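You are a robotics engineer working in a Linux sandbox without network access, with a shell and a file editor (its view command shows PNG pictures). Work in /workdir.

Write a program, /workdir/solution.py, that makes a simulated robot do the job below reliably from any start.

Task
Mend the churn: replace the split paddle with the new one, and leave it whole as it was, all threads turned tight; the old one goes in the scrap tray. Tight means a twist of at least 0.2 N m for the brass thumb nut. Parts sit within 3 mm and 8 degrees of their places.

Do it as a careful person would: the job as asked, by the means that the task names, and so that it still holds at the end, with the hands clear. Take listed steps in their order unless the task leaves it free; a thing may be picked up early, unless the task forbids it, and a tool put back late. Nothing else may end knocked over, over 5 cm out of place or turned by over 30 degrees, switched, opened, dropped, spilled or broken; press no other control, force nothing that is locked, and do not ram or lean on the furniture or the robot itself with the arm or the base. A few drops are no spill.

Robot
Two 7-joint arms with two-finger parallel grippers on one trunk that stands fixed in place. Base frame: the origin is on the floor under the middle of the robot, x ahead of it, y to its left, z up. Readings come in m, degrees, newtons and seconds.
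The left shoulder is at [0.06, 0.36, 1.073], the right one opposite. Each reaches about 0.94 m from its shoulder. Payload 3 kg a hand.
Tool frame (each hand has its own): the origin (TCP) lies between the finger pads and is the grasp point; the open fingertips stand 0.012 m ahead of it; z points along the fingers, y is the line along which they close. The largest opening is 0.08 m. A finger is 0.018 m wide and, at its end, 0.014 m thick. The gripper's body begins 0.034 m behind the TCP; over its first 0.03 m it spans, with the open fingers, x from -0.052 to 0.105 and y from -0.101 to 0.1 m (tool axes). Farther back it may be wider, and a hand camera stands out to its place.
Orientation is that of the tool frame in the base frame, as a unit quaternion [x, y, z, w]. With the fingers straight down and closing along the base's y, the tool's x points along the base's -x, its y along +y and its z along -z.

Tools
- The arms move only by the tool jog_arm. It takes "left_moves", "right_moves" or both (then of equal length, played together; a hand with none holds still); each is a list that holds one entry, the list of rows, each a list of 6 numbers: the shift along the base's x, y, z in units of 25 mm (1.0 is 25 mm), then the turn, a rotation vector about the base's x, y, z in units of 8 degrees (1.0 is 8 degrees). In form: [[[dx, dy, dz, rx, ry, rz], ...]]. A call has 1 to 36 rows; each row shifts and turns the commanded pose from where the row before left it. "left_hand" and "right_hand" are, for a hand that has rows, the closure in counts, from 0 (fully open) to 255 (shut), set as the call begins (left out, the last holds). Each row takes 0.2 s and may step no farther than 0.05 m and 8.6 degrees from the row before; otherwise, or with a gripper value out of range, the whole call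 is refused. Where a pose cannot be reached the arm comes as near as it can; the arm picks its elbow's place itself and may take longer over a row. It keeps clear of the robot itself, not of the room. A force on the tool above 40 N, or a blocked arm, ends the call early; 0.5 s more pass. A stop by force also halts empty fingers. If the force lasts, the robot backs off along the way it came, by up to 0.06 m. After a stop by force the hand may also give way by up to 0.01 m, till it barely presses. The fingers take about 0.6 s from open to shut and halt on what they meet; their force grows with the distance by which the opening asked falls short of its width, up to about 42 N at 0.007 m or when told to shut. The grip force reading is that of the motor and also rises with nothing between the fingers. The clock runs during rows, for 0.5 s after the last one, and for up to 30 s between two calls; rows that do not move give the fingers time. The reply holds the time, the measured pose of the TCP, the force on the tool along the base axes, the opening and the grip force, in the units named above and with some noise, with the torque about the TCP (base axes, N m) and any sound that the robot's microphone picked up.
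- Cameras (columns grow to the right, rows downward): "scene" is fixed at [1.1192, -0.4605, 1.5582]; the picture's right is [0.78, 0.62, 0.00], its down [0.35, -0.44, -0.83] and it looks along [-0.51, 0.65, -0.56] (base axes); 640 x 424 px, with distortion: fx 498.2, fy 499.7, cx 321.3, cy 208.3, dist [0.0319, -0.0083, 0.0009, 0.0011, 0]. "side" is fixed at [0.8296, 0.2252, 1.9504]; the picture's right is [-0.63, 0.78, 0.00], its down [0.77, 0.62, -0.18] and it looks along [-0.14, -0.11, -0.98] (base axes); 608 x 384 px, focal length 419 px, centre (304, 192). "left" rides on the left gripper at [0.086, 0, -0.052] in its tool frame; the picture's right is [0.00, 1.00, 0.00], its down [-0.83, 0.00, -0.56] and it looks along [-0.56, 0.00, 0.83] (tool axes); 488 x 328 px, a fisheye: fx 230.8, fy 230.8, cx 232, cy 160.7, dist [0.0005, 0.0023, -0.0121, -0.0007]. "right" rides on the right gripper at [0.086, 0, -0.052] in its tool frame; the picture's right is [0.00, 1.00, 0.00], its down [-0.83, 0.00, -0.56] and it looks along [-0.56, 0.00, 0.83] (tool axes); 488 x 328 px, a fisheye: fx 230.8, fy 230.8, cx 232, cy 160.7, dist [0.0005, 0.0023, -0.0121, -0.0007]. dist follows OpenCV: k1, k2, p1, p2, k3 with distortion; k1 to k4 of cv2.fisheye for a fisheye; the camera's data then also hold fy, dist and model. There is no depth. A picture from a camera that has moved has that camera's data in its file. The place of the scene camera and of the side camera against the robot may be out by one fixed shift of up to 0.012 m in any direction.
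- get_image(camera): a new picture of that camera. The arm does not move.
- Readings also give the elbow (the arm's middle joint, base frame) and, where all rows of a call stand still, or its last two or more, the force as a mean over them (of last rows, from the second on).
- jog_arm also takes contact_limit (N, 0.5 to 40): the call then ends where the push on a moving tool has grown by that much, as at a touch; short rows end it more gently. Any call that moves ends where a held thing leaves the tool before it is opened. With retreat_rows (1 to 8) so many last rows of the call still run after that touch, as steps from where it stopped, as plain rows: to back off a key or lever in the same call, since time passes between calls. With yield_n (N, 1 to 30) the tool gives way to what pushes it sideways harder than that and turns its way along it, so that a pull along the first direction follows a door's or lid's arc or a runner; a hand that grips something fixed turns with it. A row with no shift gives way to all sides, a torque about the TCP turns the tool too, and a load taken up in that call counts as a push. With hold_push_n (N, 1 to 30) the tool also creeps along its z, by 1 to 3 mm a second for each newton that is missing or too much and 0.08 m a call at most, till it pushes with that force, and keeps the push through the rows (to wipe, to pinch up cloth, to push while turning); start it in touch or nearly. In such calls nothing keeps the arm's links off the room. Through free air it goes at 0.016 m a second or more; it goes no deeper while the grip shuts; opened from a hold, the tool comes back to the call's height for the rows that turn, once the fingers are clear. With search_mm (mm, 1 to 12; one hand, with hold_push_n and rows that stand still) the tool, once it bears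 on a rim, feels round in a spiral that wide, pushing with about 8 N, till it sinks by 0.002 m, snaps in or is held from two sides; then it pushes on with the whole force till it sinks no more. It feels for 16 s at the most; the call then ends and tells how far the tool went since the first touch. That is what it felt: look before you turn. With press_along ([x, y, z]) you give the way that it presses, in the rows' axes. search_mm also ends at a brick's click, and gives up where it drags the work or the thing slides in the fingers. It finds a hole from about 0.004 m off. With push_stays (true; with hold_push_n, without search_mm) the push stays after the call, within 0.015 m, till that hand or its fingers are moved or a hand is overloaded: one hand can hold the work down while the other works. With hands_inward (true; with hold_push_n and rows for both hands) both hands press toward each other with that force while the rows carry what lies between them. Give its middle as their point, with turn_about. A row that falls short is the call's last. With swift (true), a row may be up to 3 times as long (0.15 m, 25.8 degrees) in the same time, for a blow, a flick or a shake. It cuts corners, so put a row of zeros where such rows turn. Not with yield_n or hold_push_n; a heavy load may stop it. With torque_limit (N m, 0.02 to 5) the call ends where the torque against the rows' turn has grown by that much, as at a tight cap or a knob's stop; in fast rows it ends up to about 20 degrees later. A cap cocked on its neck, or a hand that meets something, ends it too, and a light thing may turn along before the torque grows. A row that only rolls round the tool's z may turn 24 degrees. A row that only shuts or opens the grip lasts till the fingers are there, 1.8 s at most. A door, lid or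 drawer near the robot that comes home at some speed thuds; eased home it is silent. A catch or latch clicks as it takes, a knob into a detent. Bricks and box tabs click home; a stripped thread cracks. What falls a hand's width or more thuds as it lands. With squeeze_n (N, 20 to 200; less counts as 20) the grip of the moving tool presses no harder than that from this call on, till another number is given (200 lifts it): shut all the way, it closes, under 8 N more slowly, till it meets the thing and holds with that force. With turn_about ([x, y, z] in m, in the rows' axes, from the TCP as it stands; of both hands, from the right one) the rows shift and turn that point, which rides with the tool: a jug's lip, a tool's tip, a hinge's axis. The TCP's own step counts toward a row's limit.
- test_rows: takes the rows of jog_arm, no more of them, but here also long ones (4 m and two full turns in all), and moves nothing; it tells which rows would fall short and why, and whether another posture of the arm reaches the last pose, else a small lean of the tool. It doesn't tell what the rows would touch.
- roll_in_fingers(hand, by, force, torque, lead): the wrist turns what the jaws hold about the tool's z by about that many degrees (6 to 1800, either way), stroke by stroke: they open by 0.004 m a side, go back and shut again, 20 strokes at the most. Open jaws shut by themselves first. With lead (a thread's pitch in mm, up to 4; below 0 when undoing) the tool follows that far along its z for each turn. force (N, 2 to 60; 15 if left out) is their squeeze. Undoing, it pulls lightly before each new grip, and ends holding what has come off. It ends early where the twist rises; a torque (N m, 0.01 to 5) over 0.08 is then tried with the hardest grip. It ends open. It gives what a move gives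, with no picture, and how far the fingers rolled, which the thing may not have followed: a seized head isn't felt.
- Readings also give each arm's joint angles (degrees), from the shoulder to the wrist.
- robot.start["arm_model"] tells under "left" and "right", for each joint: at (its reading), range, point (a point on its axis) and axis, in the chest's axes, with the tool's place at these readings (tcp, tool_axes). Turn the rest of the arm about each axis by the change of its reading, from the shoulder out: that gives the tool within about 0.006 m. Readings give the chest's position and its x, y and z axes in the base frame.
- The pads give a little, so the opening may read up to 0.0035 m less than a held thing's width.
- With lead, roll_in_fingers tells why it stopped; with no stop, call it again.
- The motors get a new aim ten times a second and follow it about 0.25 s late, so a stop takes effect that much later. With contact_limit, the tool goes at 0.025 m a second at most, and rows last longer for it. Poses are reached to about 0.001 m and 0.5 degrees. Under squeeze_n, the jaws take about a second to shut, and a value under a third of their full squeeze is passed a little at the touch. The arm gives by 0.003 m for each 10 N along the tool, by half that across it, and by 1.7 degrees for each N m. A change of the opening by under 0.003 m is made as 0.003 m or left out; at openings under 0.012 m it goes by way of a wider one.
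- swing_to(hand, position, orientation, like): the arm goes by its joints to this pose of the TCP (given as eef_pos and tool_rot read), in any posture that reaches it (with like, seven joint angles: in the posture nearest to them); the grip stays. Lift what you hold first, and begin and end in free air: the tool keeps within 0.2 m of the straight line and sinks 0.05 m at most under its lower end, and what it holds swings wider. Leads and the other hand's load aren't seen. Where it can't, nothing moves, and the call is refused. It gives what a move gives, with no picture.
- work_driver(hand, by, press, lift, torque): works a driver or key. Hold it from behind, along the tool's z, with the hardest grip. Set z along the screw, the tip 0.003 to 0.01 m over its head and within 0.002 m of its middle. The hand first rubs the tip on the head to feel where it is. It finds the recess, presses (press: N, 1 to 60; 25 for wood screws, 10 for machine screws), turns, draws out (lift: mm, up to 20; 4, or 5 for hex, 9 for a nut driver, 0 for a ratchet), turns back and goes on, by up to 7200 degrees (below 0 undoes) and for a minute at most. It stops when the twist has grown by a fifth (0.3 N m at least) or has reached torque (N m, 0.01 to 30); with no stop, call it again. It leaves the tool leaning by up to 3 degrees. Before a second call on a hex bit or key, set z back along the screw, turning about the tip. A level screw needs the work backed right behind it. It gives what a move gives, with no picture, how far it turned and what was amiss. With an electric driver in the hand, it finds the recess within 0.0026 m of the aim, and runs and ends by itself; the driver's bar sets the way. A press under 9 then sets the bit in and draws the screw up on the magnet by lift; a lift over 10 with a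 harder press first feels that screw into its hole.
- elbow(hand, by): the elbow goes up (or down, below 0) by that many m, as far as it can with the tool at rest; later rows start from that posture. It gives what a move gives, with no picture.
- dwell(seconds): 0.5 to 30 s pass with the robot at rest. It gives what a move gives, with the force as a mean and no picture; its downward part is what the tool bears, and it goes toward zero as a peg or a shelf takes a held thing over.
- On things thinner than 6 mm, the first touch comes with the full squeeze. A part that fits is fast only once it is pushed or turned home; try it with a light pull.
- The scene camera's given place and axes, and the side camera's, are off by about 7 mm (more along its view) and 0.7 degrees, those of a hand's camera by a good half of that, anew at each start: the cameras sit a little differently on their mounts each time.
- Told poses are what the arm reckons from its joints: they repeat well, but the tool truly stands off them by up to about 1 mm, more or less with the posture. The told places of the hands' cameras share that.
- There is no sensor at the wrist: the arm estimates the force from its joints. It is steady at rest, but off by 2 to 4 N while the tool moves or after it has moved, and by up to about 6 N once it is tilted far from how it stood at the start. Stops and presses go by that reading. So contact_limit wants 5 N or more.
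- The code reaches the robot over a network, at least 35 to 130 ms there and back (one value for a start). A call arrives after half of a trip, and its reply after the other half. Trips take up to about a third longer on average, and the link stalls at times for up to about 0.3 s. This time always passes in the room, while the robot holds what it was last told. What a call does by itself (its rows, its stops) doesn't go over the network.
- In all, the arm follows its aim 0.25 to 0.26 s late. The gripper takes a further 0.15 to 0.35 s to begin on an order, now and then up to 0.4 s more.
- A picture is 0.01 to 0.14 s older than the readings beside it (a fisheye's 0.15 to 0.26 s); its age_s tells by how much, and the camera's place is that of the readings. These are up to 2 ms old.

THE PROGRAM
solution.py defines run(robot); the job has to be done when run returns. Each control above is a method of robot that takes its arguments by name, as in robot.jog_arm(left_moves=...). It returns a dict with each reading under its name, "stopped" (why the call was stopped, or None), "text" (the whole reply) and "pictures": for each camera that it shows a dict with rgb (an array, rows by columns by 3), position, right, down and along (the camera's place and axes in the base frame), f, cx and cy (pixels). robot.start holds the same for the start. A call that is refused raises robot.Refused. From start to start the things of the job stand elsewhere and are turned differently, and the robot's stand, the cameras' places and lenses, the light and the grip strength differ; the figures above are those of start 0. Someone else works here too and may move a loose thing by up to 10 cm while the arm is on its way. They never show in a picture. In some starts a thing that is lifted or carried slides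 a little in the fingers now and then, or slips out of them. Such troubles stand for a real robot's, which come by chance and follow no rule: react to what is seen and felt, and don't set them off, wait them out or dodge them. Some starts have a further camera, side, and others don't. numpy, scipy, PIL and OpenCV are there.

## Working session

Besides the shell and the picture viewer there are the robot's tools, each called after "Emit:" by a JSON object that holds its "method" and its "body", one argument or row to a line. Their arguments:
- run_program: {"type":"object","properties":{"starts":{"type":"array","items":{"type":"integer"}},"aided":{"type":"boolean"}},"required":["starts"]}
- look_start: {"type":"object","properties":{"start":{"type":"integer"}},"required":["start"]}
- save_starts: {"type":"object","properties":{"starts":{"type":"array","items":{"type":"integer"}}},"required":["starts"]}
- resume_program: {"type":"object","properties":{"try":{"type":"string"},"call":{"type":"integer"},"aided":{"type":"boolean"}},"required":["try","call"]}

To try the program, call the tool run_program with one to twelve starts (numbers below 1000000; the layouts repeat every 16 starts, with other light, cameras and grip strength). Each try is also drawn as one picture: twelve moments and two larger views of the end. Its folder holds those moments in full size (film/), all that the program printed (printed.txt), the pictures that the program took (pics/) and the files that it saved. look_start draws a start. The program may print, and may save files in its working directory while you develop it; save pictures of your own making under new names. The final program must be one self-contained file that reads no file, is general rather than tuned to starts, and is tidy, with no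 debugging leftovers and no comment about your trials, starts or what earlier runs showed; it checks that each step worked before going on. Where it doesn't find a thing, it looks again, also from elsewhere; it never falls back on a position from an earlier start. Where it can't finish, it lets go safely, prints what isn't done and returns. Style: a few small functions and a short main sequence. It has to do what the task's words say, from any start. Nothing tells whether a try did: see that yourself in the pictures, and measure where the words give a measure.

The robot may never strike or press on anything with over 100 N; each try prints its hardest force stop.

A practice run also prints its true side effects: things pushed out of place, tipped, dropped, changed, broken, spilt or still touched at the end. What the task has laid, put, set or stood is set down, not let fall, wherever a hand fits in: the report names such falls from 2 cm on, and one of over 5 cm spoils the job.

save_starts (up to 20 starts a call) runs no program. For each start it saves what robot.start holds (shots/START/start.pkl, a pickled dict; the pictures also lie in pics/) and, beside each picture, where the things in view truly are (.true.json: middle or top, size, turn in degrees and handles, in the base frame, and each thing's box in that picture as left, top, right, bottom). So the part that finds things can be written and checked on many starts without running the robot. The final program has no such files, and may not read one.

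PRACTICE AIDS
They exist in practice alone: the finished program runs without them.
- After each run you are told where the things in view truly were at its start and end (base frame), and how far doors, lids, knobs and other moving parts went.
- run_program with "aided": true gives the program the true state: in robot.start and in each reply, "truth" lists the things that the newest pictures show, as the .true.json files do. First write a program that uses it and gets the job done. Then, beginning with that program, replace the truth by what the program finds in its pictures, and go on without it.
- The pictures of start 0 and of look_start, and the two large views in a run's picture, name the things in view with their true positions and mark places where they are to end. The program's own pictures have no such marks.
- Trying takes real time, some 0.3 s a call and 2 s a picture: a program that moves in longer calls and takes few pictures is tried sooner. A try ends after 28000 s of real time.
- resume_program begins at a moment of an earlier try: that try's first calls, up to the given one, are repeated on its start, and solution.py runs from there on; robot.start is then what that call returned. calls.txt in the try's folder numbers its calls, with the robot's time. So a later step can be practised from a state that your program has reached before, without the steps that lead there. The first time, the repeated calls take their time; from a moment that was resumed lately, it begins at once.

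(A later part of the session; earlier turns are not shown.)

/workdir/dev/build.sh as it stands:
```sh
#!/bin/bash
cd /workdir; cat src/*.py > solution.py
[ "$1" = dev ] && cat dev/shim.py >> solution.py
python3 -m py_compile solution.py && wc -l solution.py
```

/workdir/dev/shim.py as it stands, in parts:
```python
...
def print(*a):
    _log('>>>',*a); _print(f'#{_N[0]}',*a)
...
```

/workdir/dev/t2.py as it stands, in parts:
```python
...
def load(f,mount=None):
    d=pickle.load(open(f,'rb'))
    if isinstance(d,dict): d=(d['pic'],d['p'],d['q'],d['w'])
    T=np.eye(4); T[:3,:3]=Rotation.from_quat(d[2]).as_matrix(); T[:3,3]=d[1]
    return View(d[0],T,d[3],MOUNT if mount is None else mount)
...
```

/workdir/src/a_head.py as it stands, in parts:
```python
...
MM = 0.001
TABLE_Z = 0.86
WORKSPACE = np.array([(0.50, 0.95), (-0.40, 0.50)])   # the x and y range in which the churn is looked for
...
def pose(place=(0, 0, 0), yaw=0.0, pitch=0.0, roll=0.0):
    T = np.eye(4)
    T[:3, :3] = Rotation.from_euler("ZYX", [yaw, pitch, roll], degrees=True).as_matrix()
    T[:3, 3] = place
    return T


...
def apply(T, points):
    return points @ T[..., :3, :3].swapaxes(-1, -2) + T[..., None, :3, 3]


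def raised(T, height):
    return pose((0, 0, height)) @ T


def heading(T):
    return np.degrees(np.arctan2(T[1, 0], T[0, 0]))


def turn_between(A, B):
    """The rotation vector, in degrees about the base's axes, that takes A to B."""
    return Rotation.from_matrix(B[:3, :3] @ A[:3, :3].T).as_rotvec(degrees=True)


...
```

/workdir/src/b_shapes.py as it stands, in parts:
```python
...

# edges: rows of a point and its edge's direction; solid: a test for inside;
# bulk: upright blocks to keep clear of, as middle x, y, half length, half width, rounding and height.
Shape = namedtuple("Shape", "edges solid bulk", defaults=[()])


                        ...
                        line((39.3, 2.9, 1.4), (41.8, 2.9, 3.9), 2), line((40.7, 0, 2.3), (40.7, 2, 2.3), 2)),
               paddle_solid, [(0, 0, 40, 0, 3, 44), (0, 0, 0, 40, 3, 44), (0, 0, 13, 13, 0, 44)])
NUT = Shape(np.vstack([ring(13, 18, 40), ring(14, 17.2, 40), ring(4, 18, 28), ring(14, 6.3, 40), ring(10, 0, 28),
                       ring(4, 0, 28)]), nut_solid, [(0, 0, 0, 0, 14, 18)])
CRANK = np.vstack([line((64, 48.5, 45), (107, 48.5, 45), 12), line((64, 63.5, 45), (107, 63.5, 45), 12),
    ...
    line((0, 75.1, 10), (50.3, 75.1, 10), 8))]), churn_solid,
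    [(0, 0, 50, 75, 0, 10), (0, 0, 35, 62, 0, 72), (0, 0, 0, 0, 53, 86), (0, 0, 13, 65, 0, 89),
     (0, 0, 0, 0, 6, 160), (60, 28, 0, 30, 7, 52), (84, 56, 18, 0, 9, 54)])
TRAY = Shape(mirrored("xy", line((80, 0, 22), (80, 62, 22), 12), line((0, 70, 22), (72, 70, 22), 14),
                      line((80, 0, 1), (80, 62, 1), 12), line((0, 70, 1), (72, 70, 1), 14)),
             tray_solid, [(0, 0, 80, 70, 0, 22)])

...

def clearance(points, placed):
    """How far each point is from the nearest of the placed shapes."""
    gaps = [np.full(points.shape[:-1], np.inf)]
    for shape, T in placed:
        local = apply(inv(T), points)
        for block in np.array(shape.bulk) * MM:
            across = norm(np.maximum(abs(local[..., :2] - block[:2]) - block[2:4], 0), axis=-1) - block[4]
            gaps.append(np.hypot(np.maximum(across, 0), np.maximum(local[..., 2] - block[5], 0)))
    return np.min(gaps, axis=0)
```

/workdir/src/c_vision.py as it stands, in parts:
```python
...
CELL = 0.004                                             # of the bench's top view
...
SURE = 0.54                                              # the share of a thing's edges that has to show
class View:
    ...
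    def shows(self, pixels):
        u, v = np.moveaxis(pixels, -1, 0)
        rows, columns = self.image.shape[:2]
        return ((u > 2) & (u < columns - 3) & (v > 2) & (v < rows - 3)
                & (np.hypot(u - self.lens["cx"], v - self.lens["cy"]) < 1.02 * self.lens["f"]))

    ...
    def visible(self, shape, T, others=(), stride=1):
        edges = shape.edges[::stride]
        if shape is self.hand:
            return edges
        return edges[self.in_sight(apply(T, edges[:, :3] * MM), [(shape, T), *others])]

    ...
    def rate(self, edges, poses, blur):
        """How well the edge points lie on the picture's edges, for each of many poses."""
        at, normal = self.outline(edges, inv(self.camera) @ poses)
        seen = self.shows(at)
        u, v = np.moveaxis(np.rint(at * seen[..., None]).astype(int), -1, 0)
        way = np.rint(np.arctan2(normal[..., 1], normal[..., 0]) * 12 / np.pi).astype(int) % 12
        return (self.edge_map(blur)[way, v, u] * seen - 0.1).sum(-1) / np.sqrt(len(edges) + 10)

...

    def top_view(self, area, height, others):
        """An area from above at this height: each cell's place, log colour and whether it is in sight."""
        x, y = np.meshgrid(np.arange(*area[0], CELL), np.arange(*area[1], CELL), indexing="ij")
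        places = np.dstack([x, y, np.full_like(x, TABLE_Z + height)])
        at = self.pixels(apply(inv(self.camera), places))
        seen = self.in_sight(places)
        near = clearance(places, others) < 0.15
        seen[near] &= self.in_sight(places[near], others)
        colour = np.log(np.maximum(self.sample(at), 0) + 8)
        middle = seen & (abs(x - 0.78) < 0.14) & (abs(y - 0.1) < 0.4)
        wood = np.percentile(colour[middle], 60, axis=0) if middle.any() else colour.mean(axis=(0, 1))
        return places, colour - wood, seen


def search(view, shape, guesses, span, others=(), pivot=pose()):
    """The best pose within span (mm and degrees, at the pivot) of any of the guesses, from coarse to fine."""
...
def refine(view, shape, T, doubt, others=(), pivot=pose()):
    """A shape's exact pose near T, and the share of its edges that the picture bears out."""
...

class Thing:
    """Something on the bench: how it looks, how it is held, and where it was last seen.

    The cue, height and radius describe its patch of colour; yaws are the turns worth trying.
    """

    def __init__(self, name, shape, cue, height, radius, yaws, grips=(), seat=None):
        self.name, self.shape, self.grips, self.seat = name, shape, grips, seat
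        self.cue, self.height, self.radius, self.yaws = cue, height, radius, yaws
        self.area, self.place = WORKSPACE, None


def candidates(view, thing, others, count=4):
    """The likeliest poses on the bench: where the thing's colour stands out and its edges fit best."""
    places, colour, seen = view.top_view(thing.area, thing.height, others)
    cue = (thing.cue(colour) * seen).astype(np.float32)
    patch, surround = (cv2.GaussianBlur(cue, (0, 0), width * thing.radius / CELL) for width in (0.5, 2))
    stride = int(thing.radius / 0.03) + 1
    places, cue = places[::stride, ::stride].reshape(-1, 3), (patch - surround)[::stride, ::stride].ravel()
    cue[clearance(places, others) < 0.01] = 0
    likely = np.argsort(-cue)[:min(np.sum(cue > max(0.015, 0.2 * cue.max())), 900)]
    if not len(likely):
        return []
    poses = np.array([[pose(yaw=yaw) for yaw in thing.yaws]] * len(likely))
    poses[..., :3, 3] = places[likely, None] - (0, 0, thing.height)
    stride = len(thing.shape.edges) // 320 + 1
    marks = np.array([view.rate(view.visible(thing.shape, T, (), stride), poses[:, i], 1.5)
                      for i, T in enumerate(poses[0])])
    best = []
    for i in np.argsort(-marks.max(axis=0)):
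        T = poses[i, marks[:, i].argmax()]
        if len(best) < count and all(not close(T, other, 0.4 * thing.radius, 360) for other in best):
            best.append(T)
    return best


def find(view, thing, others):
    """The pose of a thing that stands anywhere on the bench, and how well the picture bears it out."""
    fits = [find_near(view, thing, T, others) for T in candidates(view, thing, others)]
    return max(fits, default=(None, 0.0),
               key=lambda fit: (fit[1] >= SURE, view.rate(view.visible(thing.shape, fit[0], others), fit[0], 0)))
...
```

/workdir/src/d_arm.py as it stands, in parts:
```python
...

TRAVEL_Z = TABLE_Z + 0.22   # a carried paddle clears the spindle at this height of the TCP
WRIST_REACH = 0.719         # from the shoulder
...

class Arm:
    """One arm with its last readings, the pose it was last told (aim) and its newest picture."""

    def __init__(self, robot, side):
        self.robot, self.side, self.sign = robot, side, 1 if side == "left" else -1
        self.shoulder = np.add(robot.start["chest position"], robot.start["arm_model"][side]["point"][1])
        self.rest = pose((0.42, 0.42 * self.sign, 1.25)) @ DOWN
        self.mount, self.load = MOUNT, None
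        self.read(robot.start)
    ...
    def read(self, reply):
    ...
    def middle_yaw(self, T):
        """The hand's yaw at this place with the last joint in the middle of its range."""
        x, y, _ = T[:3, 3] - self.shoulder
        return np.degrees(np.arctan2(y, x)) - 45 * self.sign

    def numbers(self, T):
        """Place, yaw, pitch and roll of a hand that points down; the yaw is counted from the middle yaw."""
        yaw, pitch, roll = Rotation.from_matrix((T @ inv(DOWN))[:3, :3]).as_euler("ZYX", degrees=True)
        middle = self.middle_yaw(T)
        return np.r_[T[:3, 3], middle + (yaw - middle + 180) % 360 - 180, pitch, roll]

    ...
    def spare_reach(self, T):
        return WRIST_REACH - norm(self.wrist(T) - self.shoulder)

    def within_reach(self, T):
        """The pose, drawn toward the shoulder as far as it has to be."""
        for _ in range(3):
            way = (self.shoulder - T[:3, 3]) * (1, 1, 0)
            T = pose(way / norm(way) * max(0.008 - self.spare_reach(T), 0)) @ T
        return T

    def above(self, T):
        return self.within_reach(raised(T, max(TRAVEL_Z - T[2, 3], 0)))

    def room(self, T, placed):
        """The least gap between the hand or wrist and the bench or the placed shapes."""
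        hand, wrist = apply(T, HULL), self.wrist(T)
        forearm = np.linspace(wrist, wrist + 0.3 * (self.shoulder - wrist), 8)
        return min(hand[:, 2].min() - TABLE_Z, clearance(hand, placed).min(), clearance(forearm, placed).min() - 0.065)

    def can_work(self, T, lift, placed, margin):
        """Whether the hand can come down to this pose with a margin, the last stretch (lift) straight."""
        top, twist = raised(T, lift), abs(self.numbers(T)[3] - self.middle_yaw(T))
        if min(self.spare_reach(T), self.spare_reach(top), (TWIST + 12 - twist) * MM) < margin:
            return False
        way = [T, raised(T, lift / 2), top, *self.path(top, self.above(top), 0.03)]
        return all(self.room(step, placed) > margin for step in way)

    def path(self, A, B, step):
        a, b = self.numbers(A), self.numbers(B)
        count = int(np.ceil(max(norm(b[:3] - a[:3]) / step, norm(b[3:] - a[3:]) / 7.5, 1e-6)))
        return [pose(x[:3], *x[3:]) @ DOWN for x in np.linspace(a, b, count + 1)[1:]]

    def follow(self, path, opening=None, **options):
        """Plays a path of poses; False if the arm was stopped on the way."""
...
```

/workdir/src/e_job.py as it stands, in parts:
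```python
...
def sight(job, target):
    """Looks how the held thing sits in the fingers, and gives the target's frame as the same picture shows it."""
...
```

```bash
cd /workdir && cat dev/shim.py && cat dev/lib.py && cat dev/mock.py && cat dev/xb.sh && ls dev runs | head -150
```

```text
# ================= development shim
import pickle as _pk, time as _tm, traceback as _tb
np.set_printoptions(precision=4, suppress=True, linewidth=200)
_LOG=[]; _TR={}; _TXT=[]; _print=print; _N=[0,0.0]
def _log(*a): _TXT.append(' '.join(map(str,a)))
def print(*a):
    _log('>>>',*a); _print(f'#{_N[0]}',*a)
def _six(T): return np.r_[T[:3,3]/MM,Rotation.from_matrix(T[:3,:3]).as_euler('ZYX',degrees=True)].round(1).tolist()
def _flush():
    open('log.txt','w').write('\n'.join(_TXT)+'\n')
class _Spy:
    def __init__(s,r): s.r=r; s.start=r.start; s.Refused=r.Refused; s.n=0; s.last=r.start; s.t0=_tm.time()
    def __getattr__(s,name):
        f=getattr(s.r,name)
        def call(**k):
            s.n+=1; _N[0]=s.n
            try: rep=f(**k)
            except s.r.Refused as e: _log('REFUSED',name,k,e); raise
            try: s.note(name,k,rep)
            except Exception: _log(_tb.format_exc())
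            return rep
        return call
    def note(s,name,k,rep):
        side=k.get('camera') or k.get('hand') or ('left' if 'left_moves' in k else 'right')
        if side not in('left','right'): side='left'
        if side+'_eef_pos' not in rep: rep=dict(s.last,**rep)
        else: s.last=rep
        _N[1]=rep['time']
        T=pose(rep[side+'_eef_pos']); T[:3,:3]=Rotation.from_quat(rep[side+'_tool_rot']).as_matrix()
        kk={a:b for a,b in k.items() if not a.endswith('_moves')}
        rows=np.array(k.get(side+'_moves',[[]])[0]).reshape(-1,6)
        _log(f"#{s.n} t{rep['time']:.1f} {side[0].upper()} {name[:4]} n{len(rows)} d{(rows.sum(0)*[25,25,25,8,8,8]).round(1).tolist()} {kk} -> {_six(T@inv(DOWN))} F{rep[side+'_force']} T{rep[side+'_ft_torque']} w{rep[side+'_gripper_width']} g{rep[side+'_gripper_force']} q7 {rep[side+'_joint angles'][6]}".replace(', ',','), ('STOP '+rep['stopped'][:110]) if rep['stopped'] else '')
        ex=[l for l in rep['text'].split('\n') if l.strip() and not l.startswith(('right_','chest','left_','time','left joints','right joints','stopped'))]
        if ex and name!='get_image': _log('      |',' | '.join(ex)[:700])
        if name=='get_image':
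            _LOG.append(dict(n=s.n,side=k['camera'],pic=rep['pictures'][k['camera']],tool=T,w=rep[side+'_gripper_width'],truth=rep.get('truth')))
            _TR.clear(); _TR.update({t['name'].replace('brass ',''):t for t in rep.get('truth') or []})
            if _TR: _log('      truth',{n:(t.get('centre') or t.get('top'),t.get('yaw'),t.get('tilt')) for n,t in _TR.items() if any(w in n for w in('paddle','nut','scrap','churn'))})
def _wrap(name):
    f=globals()[name]
    def g(view,thing,*a):
        t=_tm.process_time(); r=f(view,thing,*a)
        if _D[0]==0 or name=='find':
            _log(f'      {name} {thing.name}:',None if r[0] is None else _six(r[0]),'support %.2f cpu %.1f'%(r[1],_tm.process_time()-t))
            if _LOG: _LOG[-1].setdefault('finds',[]).append((name,thing.name,r,view.mount))
        return r
    def h(*a):
        _D[0]+=1
        try: return g(*a)
        finally: _D[0]-=1
    globals()[name]=h if name=='find' else g
_D=[0]
for _n in('find','find_near','find_in_hand'): _wrap(_n)
def _step(f):
    def g(job):
        _log('=====',f.__name__); f(job)
        _log('   places',{t.name:_six(t.place) for t in(job.churn,job.tray,job.old,job.new,job.nut) if t.place is not None},'mount',_six(inv(MOUNT)@job.arms['left'].mount))
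        _flush()
    g.__name__=f.__name__; return g
STEPS=tuple(_step(f) for f in STEPS)
_run=run
def run(robot):
    for side in('left','right'):
        T=pose(robot.start[side+'_eef_pos']); T[:3,:3]=Rotation.from_quat(robot.start[side+'_tool_rot']).as_matrix()
        if side in robot.start.get('pictures',{}): _LOG.insert(0,dict(n=0,side=side,pic=robot.start['pictures'][side],tool=T,w=robot.start[side+'_gripper_width'],truth=robot.start.get('truth')))
    try: _run(_Spy(robot))
    except Exception: print(_tb.format_exc()[-600:])
    finally:
        _pk.dump(_LOG,open('log.pkl','wb')); _flush(); _print('robot time',_N[1])
import glob,pickle,json,time
import numpy as np
np.set_printoptions(precision=4, suppress=True, linewidth=170)
exec(''.join(open(f).read() for f in sorted(glob.glob('/workdir/src/*.py'))))
def tool_of(rep,side):
    T=np.eye(4); T[:3,:3]=Rotation.from_quat(rep[side+'_tool_rot']).as_matrix(); T[:3,3]=rep[side+'_eef_pos']; return T
def view_of(rep,side,mount=None):
    return View(rep['pictures'][side],tool_of(rep,side),rep[side+'_gripper_width'],MOUNT if mount is None else mount)
def start_truth(i):
    d={}
    for f in glob.glob(f'/workdir/shots/{i}/pics/*.true.json'):
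        for t in json.load(open(f))['things']: d[t['name']]=t
    return d
def overlay(v,items,sc=2,box=None,text=''):
    im=cv2.resize(v.lens['rgb'][:,:,::-1],None,fx=sc,fy=sc,interpolation=cv2.INTER_CUBIC)
    for it in items:
        shape,T=it[:2]
        if T is None: continue
        e=shape.edges if shape is v.hand else v.visible(shape,T,it[2] if len(it)>2 else ())
        for u in v.pixels(apply(inv(v.camera)@T,e[:,:3]*MM)): cv2.circle(im,tuple(((u+.5)*sc*16-8).astype(int).tolist()),12,(0,255,0),-1,shift=4)
    if box: im=im[int(box[1]*sc):int(box[3]*sc),int(box[0]*sc):int(box[2]*sc)].copy()
    cv2.putText(im,text,(4,14),0,.5,(0,0,255),1)
    return im
def grid(ims,cols,f='/workdir/view/a.png'):
    ims=list(ims)
    while len(ims)%cols: ims.append(ims[0]*0)
    cv2.imwrite(f,np.vstack([np.hstack(ims[i:i+cols]) for i in range(0,len(ims),cols)]))
def six(T): return np.r_[T[:3,3]/MM,Rotation.from_matrix(T[:3,:3]).as_rotvec(degrees=True)].round(2)
import sys,copy
exec(open('dev/lib.py').read())
S0=pickle.load(open('shots/0/start.pkl','rb'))
LAY=[]
for i in range(16):
    tr=start_truth(i); s=pickle.load(open(f'shots/{i}/start.pkl','rb'))
    LAY.append((tr,{k:tool_of(s,k) for k in('left','right')}))
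class Mock:
    class Refused(Exception): pass
    def __init__(s,i,rng=None):
        tr,s.T=copy.deepcopy(LAY[i]); s.w={'left':.08,'right':.08}; s.t=0; s.held={}; s.turns=6.7; s.n=0; s.minroom=1; s.pics=0; s.log=[]
        ch=pose((*tr['split paddle']['centre'][:2],.86))
        s.P={'churn':ch,'split paddle':ch@PADDLE_SEAT,'thumb nut':ch@NUT_SEAT,'new paddle':pose((*tr['new paddle']['centre'][:2],.86),tr['new paddle']['yaw']),'scrap tray':pose((*(tr['scrap tray'].get('top') or tr['scrap tray']['centre'])[:2],.86),tr['scrap tray']['yaw'])}
        if rng is not None:
            while 1:
                a=rng.uniform(0,6.28); T=pose(np.array([np.cos(a),np.sin(a),0])*rng.uniform(.03,.1))@s.P['new paddle']@pose(yaw=rng.uniform(0,90)); r=T[:3,3]-ch[:3,3]
                if -.05<r[0]<.25 and abs(r[1])<.41 and clearance(T[:3,3][None],[(CHURN,ch),(TRAY,s.P['scrap tray'])])[0]>.05: break
            s.P['new paddle']=T
        s.start=dict(s.reply(),arm_model=S0['arm_model'],pictures={'left':0,'right':0}); s.start['chest position']=S0['chest position']
    def reply(s,stopped=None):
        r={'stopped':stopped,'time':s.t,'text':''}
        for k in s.T: r.update({k+'_eef_pos':s.T[k][:3,3].copy(),k+'_tool_rot':Rotation.from_matrix(s.T[k][:3,:3]).as_quat(),k+'_gripper_width':s.w[k],k+'_ft_torque':[0,0,getattr(s,'tw',0)*(s.w[k]<.03)]})
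        return r
    def get_image(s,camera): s.t+=.6; s.pics+=1; return dict(s.reply(),pictures={camera:0})
    def roll_in_fingers(s,**k): s.t+=10; return dict(s.reply(),**{'fingers rolled':5})
    def jog_arm(s,**k):
        side='left' if 'left_moves' in k else 'right'; rows=np.array(k[side+'_moves'][0]); s.t+=.6; s.n+=1; arm=Arm.__new__(Arm); arm.shoulder=np.array([.06,.36 if side=='left' else -.36,1.073]); arm.sign=1 if side=='left' else -1
        assert 1<=len(rows)<=36
        if side+'_hand' in k:
            w=.08*(1-k[side+'_hand']/255); s.t+=.6*(len(rows)==1)
            if w>.01: s.held.pop(side,None); s.w[side]=w; s.tw=0
            else:
                s.w[side]=0
                for n,T in s.P.items():
                    d=(inv(T)@s.T[side])[:3,3]
                    if n=='thumb nut' and norm(d-[0,0,.016])<.006 or 'paddle' in n and (abs(norm(d[:2])-.031)<.004 or norm(d[:2])<.004) and abs(d[2]-.032)<.006:
                        s.w[side]=.0272 if 'nut' in n else .006 if norm(d[:2])>.02 else .0368; s.held[side]=(n,inv(s.T[side])@T)
        for r in rows:
            sh,an=norm(r[:3])*.025,norm(r[3:])*8
            if sh>.05 or an>(24 if norm(r[3:5])<.05 and sh<.001 else 8.6): raise s.Refused(f'row {r}')
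            s.t+=max(.2,sh/.025 if 'contact_limit' in k else 0)
            T=s.T[side].copy(); T[:3,3]+=r[:3]*.025; T[:3,:3]=Rotation.from_rotvec(r[3:]*8,degrees=True).as_matrix()@T[:3,:3]
            n,H=s.held.get(side,(None,0)); ch=s.P['churn']
            onstud=n=='thumb nut' and norm(s.P[n][:2,3]-ch[:2,3])<.002 and s.P[n][2,3]<1.017
            if onstud:
                if s.turns>0 and r[2]>.1 and abs(r[5])<.01: return s.reply('contact')
                s.turns=max(0,s.turns-r[5]*8/360)
                s.tw=.4*(s.turns>6.0 and r[5]<0); s.turns=min(s.turns,6.0) if r[5]<0 else s.turns
            if n:
                N=T@H; floor=.86
                if norm(N[:2,3]-ch[:2,3])<.003: floor=.964 if 'paddle' in n else 1.0155 if s.turns==0 and abs(r[5])<1 else 1.0
                elif norm(N[:2,3]-s.P['scrap tray'][:2,3])<.05: floor=.864
                if N[2,3]<floor-1e-4 and r[2]<0:
                    T[2,3]+=floor-N[2,3]; s.T[side]=T; s.P[n]=T@H; return s.reply('contact')
                s.P[n]=N
                if onstud and s.turns>0 and r[5]<0: s.P[n][2,3]=1.008+(6-s.turns)*.00125
            s.T[side]=T
            if arm.spare_reach(T)<-.003: s.log.append(('reach',side,round(arm.spare_reach(T),3)))
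            if abs(arm.numbers(T)[3]-arm.middle_yaw(T))>160: s.log.append(('twist',side))
            sh={'churn':CHURN,'scrap tray':TRAY,'thumb nut':NUT}
            s.minroom=min(s.minroom,arm.room(T,[(sh.get(m,PADDLE),P) for m,P in s.P.items() if m!=n and norm(P[:3,3]-T[:3,3])>.06 or m=='churn']))
        return s.reply()
class View:
    def __init__(s,p,tool,o,m): s.tool=tool
    def visible(s,*a): return None
def mount_from_fingers(v): return MOUNT,1
def adjust(a,b,d): return np.zeros(len(d)),1
def find(v,t,o): return R.P[t.name].copy(),1
def find_near(v,t,g,o):
    T=min(turned(R.P[t.name],90),key=lambda T:norm(turn_between(T,g))) if t.name!='thumb nut' else pose(R.P[t.name][:3,3],heading(g))
    return T,1*close(T,g,.015,10)
def find_in_hand(v,t,g): return v.tool@inv(g),1
def bare_wood(v,a,o):
    x,y=np.meshgrid(np.arange(*a[0],CELL),np.arange(*a[1],CELL),indexing='ij'); c=R.P['churn'][:3,3]
    return np.dstack([x,y,x*0+.86]),np.min([x-c[0]+.09,c[0]+.29-x,.45-abs(y-c[1])],0)
_plan=plan
def plan(job,thing,*a):
    r=_plan(job,thing,*a)
    if thing is job.new: R.choice=(R.choice or ())+(r[0].side,round(np.degrees(np.arccos(-r[1].pose[2,2]))),r[1].width)
    return r
N=int(sys.argv[1]); rng=np.random.default_rng(0) if len(sys.argv)>2 else None
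for i in range(N):
    R=Mock(i%16,rng); R.choice=None; rel=(R.P['new paddle']-R.P['churn'])[:2,3]; t=time.time(); run(R)
    print(i,'churn',R.P['churn'][:2,3],'rel',rel.round(3),R.choice,'t %.0f calls %d pics %d room %.3f cpu %.1f'%(R.t,R.n,R.pics,R.minroom,time.time()-t),R.log[:3])
#!/bin/bash
cd /workdir; cat src/*.py > solution.py; sed "s/@V@/$2/" dev/$1.py >> solution.py; python3 -m py_compile solution.py
dev:
base.py
build.sh
e1.py
e2.py
e3.py
e4.py
e5.py
e6.py
lay.py
lib.py
m1.py
m2.py
m3.py
m4.py
m5.py
m6.py
m7.py
mock.py
mont.py
p1.py
p2.py
p3.py
sheet.py
shim.py
t1.py
t10.py
t11.py
t12.py
t13.py
t14.py
t15.py
t16.py
t17.py
t18.py
t2.py
t3.py
t4.py
t5.py
t6.py
t7.py
t8.py
t9.py
v1.py
vis0.py
x1.py
x2.py
xb.sh
zoom.py

runs:
002_start0
003_start0
004_start0
005_start0
006_start0
007_start0
008_start0
008_start9
009_start0
009_start17
009_start19
009_start24
009_start28
009_start9
013_start0
013_start1
013_start2
013_start24
013_start3
013_start4
013_start5
013_start9
014_start1
015_start0
015_start10
015_start11
015_start12
015_start13
015_start14
015_start15
015_start3
015_start4
015_start6
015_start7
015_start8
016_start16
016_start17
016_start18
016_start19
016_start20
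016_start21
016_start22
016_start23
016_start24
016_start25
016_start26
016_start31
017_start14
017_start20
017_start24
017_start26
018_start14
018_start20
018_start24
018_start26
019_start14
019_start20
019_start21
019_start24
019_start26
019_start27
019_start28
019_start29
019_start30
019_start32
019_start38
019_start41
020_start1
```

```bash
cd /workdir && dev/build.sh final && cp solution.py dev/solution_v1.py && python3 - <<'E'
import pickle,glob
for r in sorted(glob.glob('runs/01[79]_start*')):
    try: L=pickle.load(open(r+'/log.pkl','rb'))
    except Exception as e: print(r,'nolog'); continue
    seen=set()
    for e in L:
        for t in e['truth'] or []:
            if ('nut' in t['name'] or 'paddle' in t['name']) and (t.get('tilt') or 0)>10 and t['name'] not in seen:
                seen.add(t['name']); print(r,e['n'],t)
E
cat dev/x1.py; ls runs/019_start26
```

```text
1022 solution.py
runs/017_start14 nolog
runs/017_start20 nolog
runs/017_start24 nolog
runs/017_start26 nolog
runs/019_start20 60 {'name': 'brass thumb nut', 'centre': [0.678, 0.31, 0.878], 'size': [0.028, 0.028, 0.018], 'yaw': 170.0, 'tilt': 90, 'foot_top_z': [0.858, 0.898]}
runs/019_start30 58 {'name': 'brass thumb nut', 'centre': [1.76, 0.486, 0.044], 'size': [0.028, 0.028, 0.018], 'yaw': 71.0, 'tilt': 69, 'foot_top_z': [0.023, 0.065]}

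# ---- experiment: what becomes of a paddle that leaves the fingers
VARIANT='@V@'
def _truth(job,rob):
    for cam in ('scene',):
        rep=rob.get_image(camera=cam)
    d={}
    for t in rep['truth']: d.setdefault(t['name'],t)
    return d
def _c(t): return np.array(t.get('centre') or t['top'])
def run(robot):
    job=Job(robot); tr=_truth(job,robot)
    place_churn(job,pose((*_c(tr['split paddle'])[:2],.86)))
    job.tray.place=pose((*_c(tr['scrap tray'])[:2],.86),tr['scrap tray']['yaw'])
    th=job.new
    if 'hub' in VARIANT:
        th.grips=[(abs(l)+f/15,pose(yaw=y)@pose((0,0,.032))@pose(pitch=-l)@DOWN) for l in(-14,-7,0,7,14) for f in(0,) for y in(45,135,225,315)]; th.width=.0368
    for rnd in range(2):
        for k in range(3):
            tr=_truth(job,robot); t=tr.get('new paddle')
            if t is None or t['tilt']%180>5 or _c(t)[2]>.89 or _c(t)[2]<.87: print('lies',t and (t['centre'],t['tilt'])); return
            th.place=pose((*_c(t)[:2],.86),t['yaw'])
            try: arm,grip,draw=plan(job,th,Target(job.churn,[PADDLE_SEAT],90,SPINDLE_LIFT,.0025))
            except Trouble as e: print(e); return
            hold=th.place@grip
            if close(arm.tool,raised(hold,HOVER),.012,8): break
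            job.use(arm).travel(raised(hold,HOVER),.052)
        arm.settle(raised(hold,HOVER),1.2*MM); arm.lower(hold[2,3],.003)
        arm.follow([arm.aim],opening=0,**({'squeeze_n':20} if 'soft' in VARIANT else {})); arm.load=th; w=arm.opening
        try:
            arm.feel(.05,15)
            top=arm.above(hold); goal=arm.within_reach(pose((.76,0 if arm.side=='right' else .05,0))@pose(top[:3,3]*(-1,-1,0))@top)
            arm.follow(arm.path(arm.aim,top,.035)+arm.path(top,goal,.035)+arm.path(goal,top,.035))
            t=_truth(job,robot)['new paddle']; print('kept',w,(np.array(t['centre'])-(arm.tool@inv(grip)@pose((0,0,.022)))[:3,3]).round(3),t['tilt'])
            arm.follow(arm.path(arm.aim,raised(hold,.01),.03)); arm.lower(hold[2,3]-.003,.006); arm.release(.052); arm.lift(.05)
            return
        except Slipped:
            at=arm.tool@inv(grip); arm.release(.08); robot.dwell(seconds=1); t=_truth(job,robot).get('new paddle')
            print('SLIP w',w,'foot height %.3f'%(at[2,3]-.86),'->',t and ((np.array(t['centre'])-at[:3,3])[:2].round(3),t['centre'][2],t['tilt']))
            return
calls.txt
film
film.png
log.pkl
log.txt
pics
printed.txt
solution.py
```

```bash
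cd /workdir && python3 - <<'E'
import cv2,glob,json,numpy as np
ims=[]
for i,cam in((1,'scene'),(2,'scene'),(3,'left'),(5,'scene')):
    f=glob.glob(f'shots/{i}/pics/*{cam}.png')[0]; t=json.load(open(f.replace('.png','.true.json')))['things']
    im=cv2.imread(f)
    b=[x for x in t if 'split' in x['name']]
    if not b: continue
    b=b[0]; k=[k for k in b if 'box' in k][0]; l,tp,r,bt=b[k]; cx,cy=(l+r)//2,(tp+bt)//2+ (25 if cam=='scene' else 0)
    c=im[max(cy-60,0):cy+60,max(cx-70,0):cx+70]; ims.append(cv2.resize(c,(560,480),interpolation=cv2.INTER_CUBIC))
print([ (x['name'],x.get('size')) for x in t])
while len(ims)<4: ims.append(ims[0]*0)
cv2.imwrite('view/a.png',np.vstack([np.hstack(ims[:2]),np.hstack(ims[2:4])]))
E
```

```text
[('new paddle', [0.086, 0.086, 0.044]), ('brass thumb nut', [0.028, 0.028, 0.018]), ('split paddle', [0.086, 0.086, 0.044]), ('scrap tray', [0.148, 0.128]), ('scrap tray', [0.16, 0.14, 0.022])]
```

View /workdir/view/a.png

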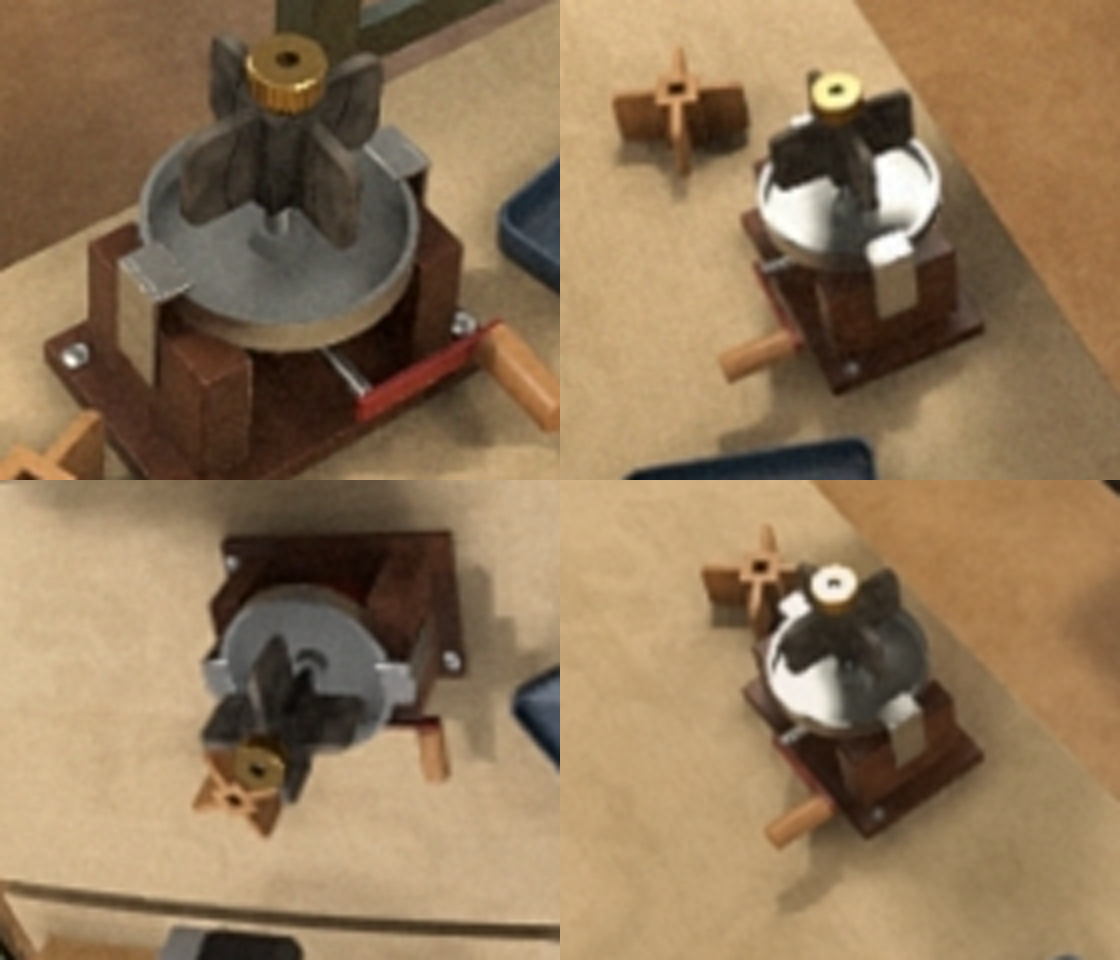

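```bash
cd /workdir && mkdir -p dev/src_v1 && cp src/*.py dev/src_v1/ && python3 - <<'E'
import re
def sub(f,a,b):
    s=open(f).read(); assert s.count(a)==1,(f,a,s.count(a)); open(f,'w').write(s.replace(a,b))
f='src/a_head.py'
sub(f,'''def turn_between(A, B):''','''def tilt(T):
    return np.degrees(np.arccos(np.clip(T[2, 2], -1, 1)))


def turn_between(A, B):''')
sub(f,'''def heading(T):
    return np.degrees(np.arctan2(T[1, 0], T[0, 0]))


''','')

f='src/b_shapes.py'
sub(f,'''# edges: rows of a point and its edge's direction; solid: a test for inside;
# bulk: upright blocks to keep clear of, as middle x, y, half length, half width, rounding and height.
Shape = namedtuple("Shape", "edges solid bulk", defaults=[()])
''','''# edges: rows of a point and its edge's direction; solid: a test for inside; bulk: the blocks to keep clear of.
Shape = namedtuple("Shape", "edges solid bulk", defaults=[()])
# A rectangle with these half sides, widened by the rounding and hollow up to the bore.
Block = namedtuple("Block", "top length width rounding x y bottom bore", defaults=[0] * 7)
''')
sub(f,'''paddle_solid, [(0, 0, 40, 0, 3, 44), (0, 0, 0, 40, 3, 44), (0, 0, 13, 13, 0, 44)])''',
 '''paddle_solid, [Block(44, 40, 0, 3), Block(44, 0, 40, 3), Block(44, 13, 13)])''')
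sub(f,'''nut_solid, [(0, 0, 0, 0, 14, 18)])''','''nut_solid, [Block(18, rounding=14)])''')
sub(f,'''    [(0, 0, 50, 75, 0, 10), (0, 0, 35, 62, 0, 72), (0, 0, 0, 0, 53, 86), (0, 0, 13, 65, 0, 89),
     (0, 0, 0, 0, 6, 160), (60, 28, 0, 30, 7, 52), (84, 56, 18, 0, 9, 54)])''',
'''    [Block(10, 50, 75), Block(72, 35, 62), Block(75, rounding=53, bottom=70), Block(86, rounding=53, bottom=70, bore=49),
     Block(89, 13, 9.5, y=55.5), Block(89, 13, 9.5, y=-55.5), Block(80, rounding=10), Block(160, rounding=6),
     Block(52, 0, 30, 7, 60, 28, bottom=36), Block(54, 18, 0, 9, 84, 56, bottom=36)])''')
sub(f,'''             tray_solid, [(0, 0, 80, 70, 0, 22)])''','''             tray_solid, [Block(4, 80, 70), *[Block(22, 2.5, 70, x=x) for x in (-77.5, 77.5)],
                          *[Block(22, 80, 2.5, y=y) for y in (-67.5, 67.5)]])''')
s=open(f).read(); i=s.index('def clearance(')
open(f,'w').write(s[:i]+'''def blocks(points, placed):
    """For each block of the placed shapes: how far the points lie beside, above and below it."""
    for shape, T in placed:
        x, y, z = np.moveaxis(apply(inv(T), points) / MM, -1, 0)
        for block in shape.bulk:
            off = np.hypot(np.maximum(abs(x - block.x) - block.length, 0), np.maximum(abs(y - block.y) - block.width, 0))
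            yield np.maximum(off - block.rounding, block.bore - off) * MM, (z - block.top) * MM, (block.bottom - z) * MM


def clearance(points, placed):
    """How far each point is from the nearest of the placed shapes."""
    gap = np.full(points.shape[:-1], np.inf)
    for beside, above, below in blocks(points, placed):
        gap = np.minimum(gap, np.hypot(np.maximum(beside, 0), np.maximum(np.maximum(above, below), 0)))
    return gap


def ground(places, placed):
    """How high over these places of the bench a fallen thing would lie; the churn's lid is the highest floor."""
    level = np.zeros(places.shape[:-1])
    for beside, above, _ in blocks(places, placed):
        level = np.where((beside <= 0) & (-above < 0.078), np.maximum(level, -above), level)
    return level


def standing(shape, T):
    """The shape turned as in T, with its middle over the origin and its lowest point at height 0."""
    points = apply(T, shape.edges[:, :3] * MM)
    return pose(-np.r_[apply(T, middle(shape))[0, :2], points[:, 2].min()]) @ T


def middle(shape):
    return np.array([[0, 0, shape.edges[:, 2].max() / 2 * MM]])
''')
E
grep -n "heading" src/*.py dev/mock.py dev/shim.py dev/lib.py
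```

```text
dev/mock.py:70:    T=min(turned(R.P[t.name],90),key=lambda T:norm(turn_between(T,g))) if t.name!='thumb nut' else pose(R.P[t.name][:3,3],heading(g))
```

```bash
cd /workdir && cat > dev/ed.py <<'E'
def sub(f,a,b):
    f='/workdir/src/'+f
    s=open(f).read(); assert s.count(a)==1,(f,a,s.count(a)); open(f,'w').write(s.replace(a,b))
def between(f,a,b,new):
    f='/workdir/src/'+f
    s=open(f).read(); assert s.count(a)==1,(f,a); i=s.index(a); j=s.index(b,i) if b else len(s); open(f,'w').write(s[:i]+new+s[j:])
E
python3 - <<'E'
exec(open('/workdir/dev/ed.py').read())
f='c_vision.py'
sub(f,'''    def top_view(self, area, height, others):
        """An area from above at this height: each cell's place, log colour and whether it is in sight."""
        x, y = np.meshgrid(np.arange(*area[0], CELL), np.arange(*area[1], CELL), indexing="ij")
        places = np.dstack([x, y, np.full_like(x, TABLE_Z + height)])
''','''    def top_view(self, area, height, others, floors=()):
        """An area from above, at a height over the bench or floors: each cell's place, log colour and if it shows."""
        x, y = np.meshgrid(np.arange(*area[0], CELL), np.arange(*area[1], CELL), indexing="ij")
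        places = np.dstack([x, y, np.full_like(x, TABLE_Z)])
        places[..., 2] += ground(places, floors) + height
''')
between(f,'class Thing:','def find_in_hand','''class Thing:
    """Something on the bench: how it looks, how it is held, and where it was last seen.

    The cue, height and radius describe its patch of colour. Yaws are the turns worth trying while it stands,
    and tumbles the further ways in which it may lie once it has fallen.
    """

    def __init__(self, name, shape, cue, height, radius, yaws, tumbles=(), grips=(), seat=None):
        self.name, self.shape, self.grips, self.seat = name, shape, grips, seat
        self.cue, self.height, self.radius = cue, height, radius
        self.upright, self.tumbles = [pose(yaw=yaw) for yaw in yaws], [standing(shape, T) for T in tumbles]
        self.area, self.place, self.fallen = WORKSPACE, None, False


def candidates(view, thing, others):
    """The likeliest poses on the bench: where the thing's colour stands out and its edges fit best."""
    stances = np.array(thing.upright + thing.tumbles * thing.fallen)
    places, colour, seen = view.top_view(thing.area, thing.height, others, others * thing.fallen)
    cue = (thing.cue(colour) * seen).astype(np.float32)
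    patch, surround = (cv2.GaussianBlur(cue, (0, 0), width * thing.radius / CELL) for width in (0.5, 2))
    stride = int(thing.radius / 0.03) + 1
    places, cue = places[::stride, ::stride].reshape(-1, 3), (patch - surround)[::stride, ::stride].ravel()
    cue[clearance(places, others) < 0.007] = 0
    likely = np.argsort(-cue)[:min(np.sum(cue > max(0.015, 0.2 * cue.max())), 900, 30000 // len(stances))]
    if not len(likely):
        return []
    fits = []
    for stance in stances:
        poses = np.array([stance] * len(likely))
        poses[:, :3, 3] += places[likely] - (0, 0, thing.height)
        edges = view.visible(thing.shape, poses[0], (), len(thing.shape.edges) // 320 + 1)
        fits += zip(view.rate(edges, poses, 1.5), poses)
    best = []
    for _, T in sorted(fits, key=lambda fit: -fit[0])[:3000]:
        if len(best) < 4 + 6 * thing.fallen and not any(
                norm((T - other)[:3, 3]) < 0.4 * thing.radius and T[:3, 2] @ other[:3, 2] > 0.9 for other in best):
            best.append(T)
    return best


def find(view, thing, others):
    """The pose of a thing that lies anywhere on the bench, and how well the picture bears it out."""
    fits = [find_near(view, thing, T, others) for T in candidates(view, thing, others)]
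    return max(fits, default=(None, 0.0),
               key=lambda fit: (fit[1] >= SURE, view.rate(view.visible(thing.shape, fit[0], others), fit[0], 0)))


def find_near(view, thing, guess, others):
    """As find, for a thing that lies close to the guess; a fallen one may also lean on something."""
    def fit(T, span, doubt):
        level = pose(apply(T, middle(thing.shape))[0], np.degrees(np.arctan2(-T[0, 1], T[1, 1])))
        free = np.array([1, 1, 1, thing.shape is not NUT, 1, thing.shape is not NUT or abs(T[2, 2]) < 0.98])
        rough = search(view, thing.shape, [T] * 2, span * free, others, inv(T) @ level)
        return refine(view, thing.shape, rough, doubt * free, others, inv(T) @ level)

    resting = fit(guess, (12, 12, 1, 0, 0, 10), (3, 3, 1, 0, 0, 5))
    if not thing.fallen:
        return resting
    leaning, support = fit(resting[0], (5, 5, 6, 13, 13, 8), (3, 3, 3, 5, 5, 5))
    return max(resting, (leaning, support - 0.06), key=lambda found: found[1])


''')

f='d_arm.py'
between(f,'TRAVEL_Z =','class Arm:','''TRAVEL_Z = TABLE_Z + 0.22    # of an empty hand's TCP
CLEAR_Z = TABLE_Z + 0.175    # of a load's lowest point: just over the spindle
WRIST_REACH = 0.719          # from the shoulder
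TWIST = 147                  # how far the last joint may turn to either side of its middle


def lattice(xs, ys, zs):
    return np.stack(np.meshgrid(xs, ys, zs), -1).reshape(-1, 3) * MM


PALM = np.vstack([lattice((-28, -14, 0, 14, 28), np.linspace(-100, 100, 17), [-34]),
                  lattice((-28, 28), np.linspace(-100, 100, 17), (-50, -66, -82, -105)),
                  lattice((-52, -40), (-25, -12, 0, 12, 25), (-43, -58, -73, -90, -110)),
                  lattice((42, 56, 70, 84, 97), (-25, -12, 0, 12, 25), [-47]),
                  lattice((56, 80, 105), (-25, 0, 25), (-62, -80))])


def fingers(opening):
    gap = opening / MM / 2
    left = np.vstack([lattice((-9, 0, 9), gap + np.array([0, 7, 14]), (12, 4, -5)),
                      lattice((-9, 9), gap + np.array([4, 13, 22]), [-15]), lattice((-9, 9), gap + np.array([9, 29]), [-25])])
    return np.vstack([left, left * (1, -1, 1)])


def headroom(points, placed=()):
    """The least gap between the points and the bench or the placed shapes."""
    height = points[..., 2].min() - TABLE_Z
    return min(height, clearance(points, placed).min()) if height > 0 else height


def hand_room(T, opening, placed=()):
    """The same for the hand in one or many poses; the fingers need but a third of the palm's gap."""
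    return min(3 * headroom(apply(T, fingers(opening)), placed), headroom(apply(T, PALM), placed))


''')
between(f,'    def above(self, T):','    def path(self','''    def above(self, T):
        """The pose from which the hand travels; a load is lifted no higher than it has to be."""
        rise = TRAVEL_Z - T[2, 3]
        if self.load:
            rise = CLEAR_Z - apply(T @ inv(self.held), self.load.shape.edges[:, :3] * MM)[:, 2].min()
        return self.within_reach(raised(T, max(rise, 0)))

    def can_work(self, T, opening, lift, placed, margin):
        """Whether the hand can come down to this pose with a margin, the last stretch (lift) straight."""
        if T[2, 2] > -0.33 or hand_room(T, opening) <= margin:
            return False
        top, twist = raised(T, lift), abs(self.numbers(T)[3] - self.middle_yaw(T))
        if min(self.spare_reach(T), self.spare_reach(top), (TWIST + 12 - twist) * MM) < margin:
            return False
        wrist = self.wrist(T)
        limb = np.vstack([np.linspace(T[:3, 3] - 0.16 * T[:3, 2], wrist, 4),
                          np.linspace(wrist, wrist + 0.3 * (self.shoulder - wrist), 8)])
        if min(headroom(limb, placed) - 0.06, hand_room(T, opening, placed)) <= margin:
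            return False
        way = self.path(T, top, 0.012) + self.path(top, self.above(top), 0.012)
        return hand_room(np.array(way), opening, placed) > margin

''')
E
```

```text
(no output)
```

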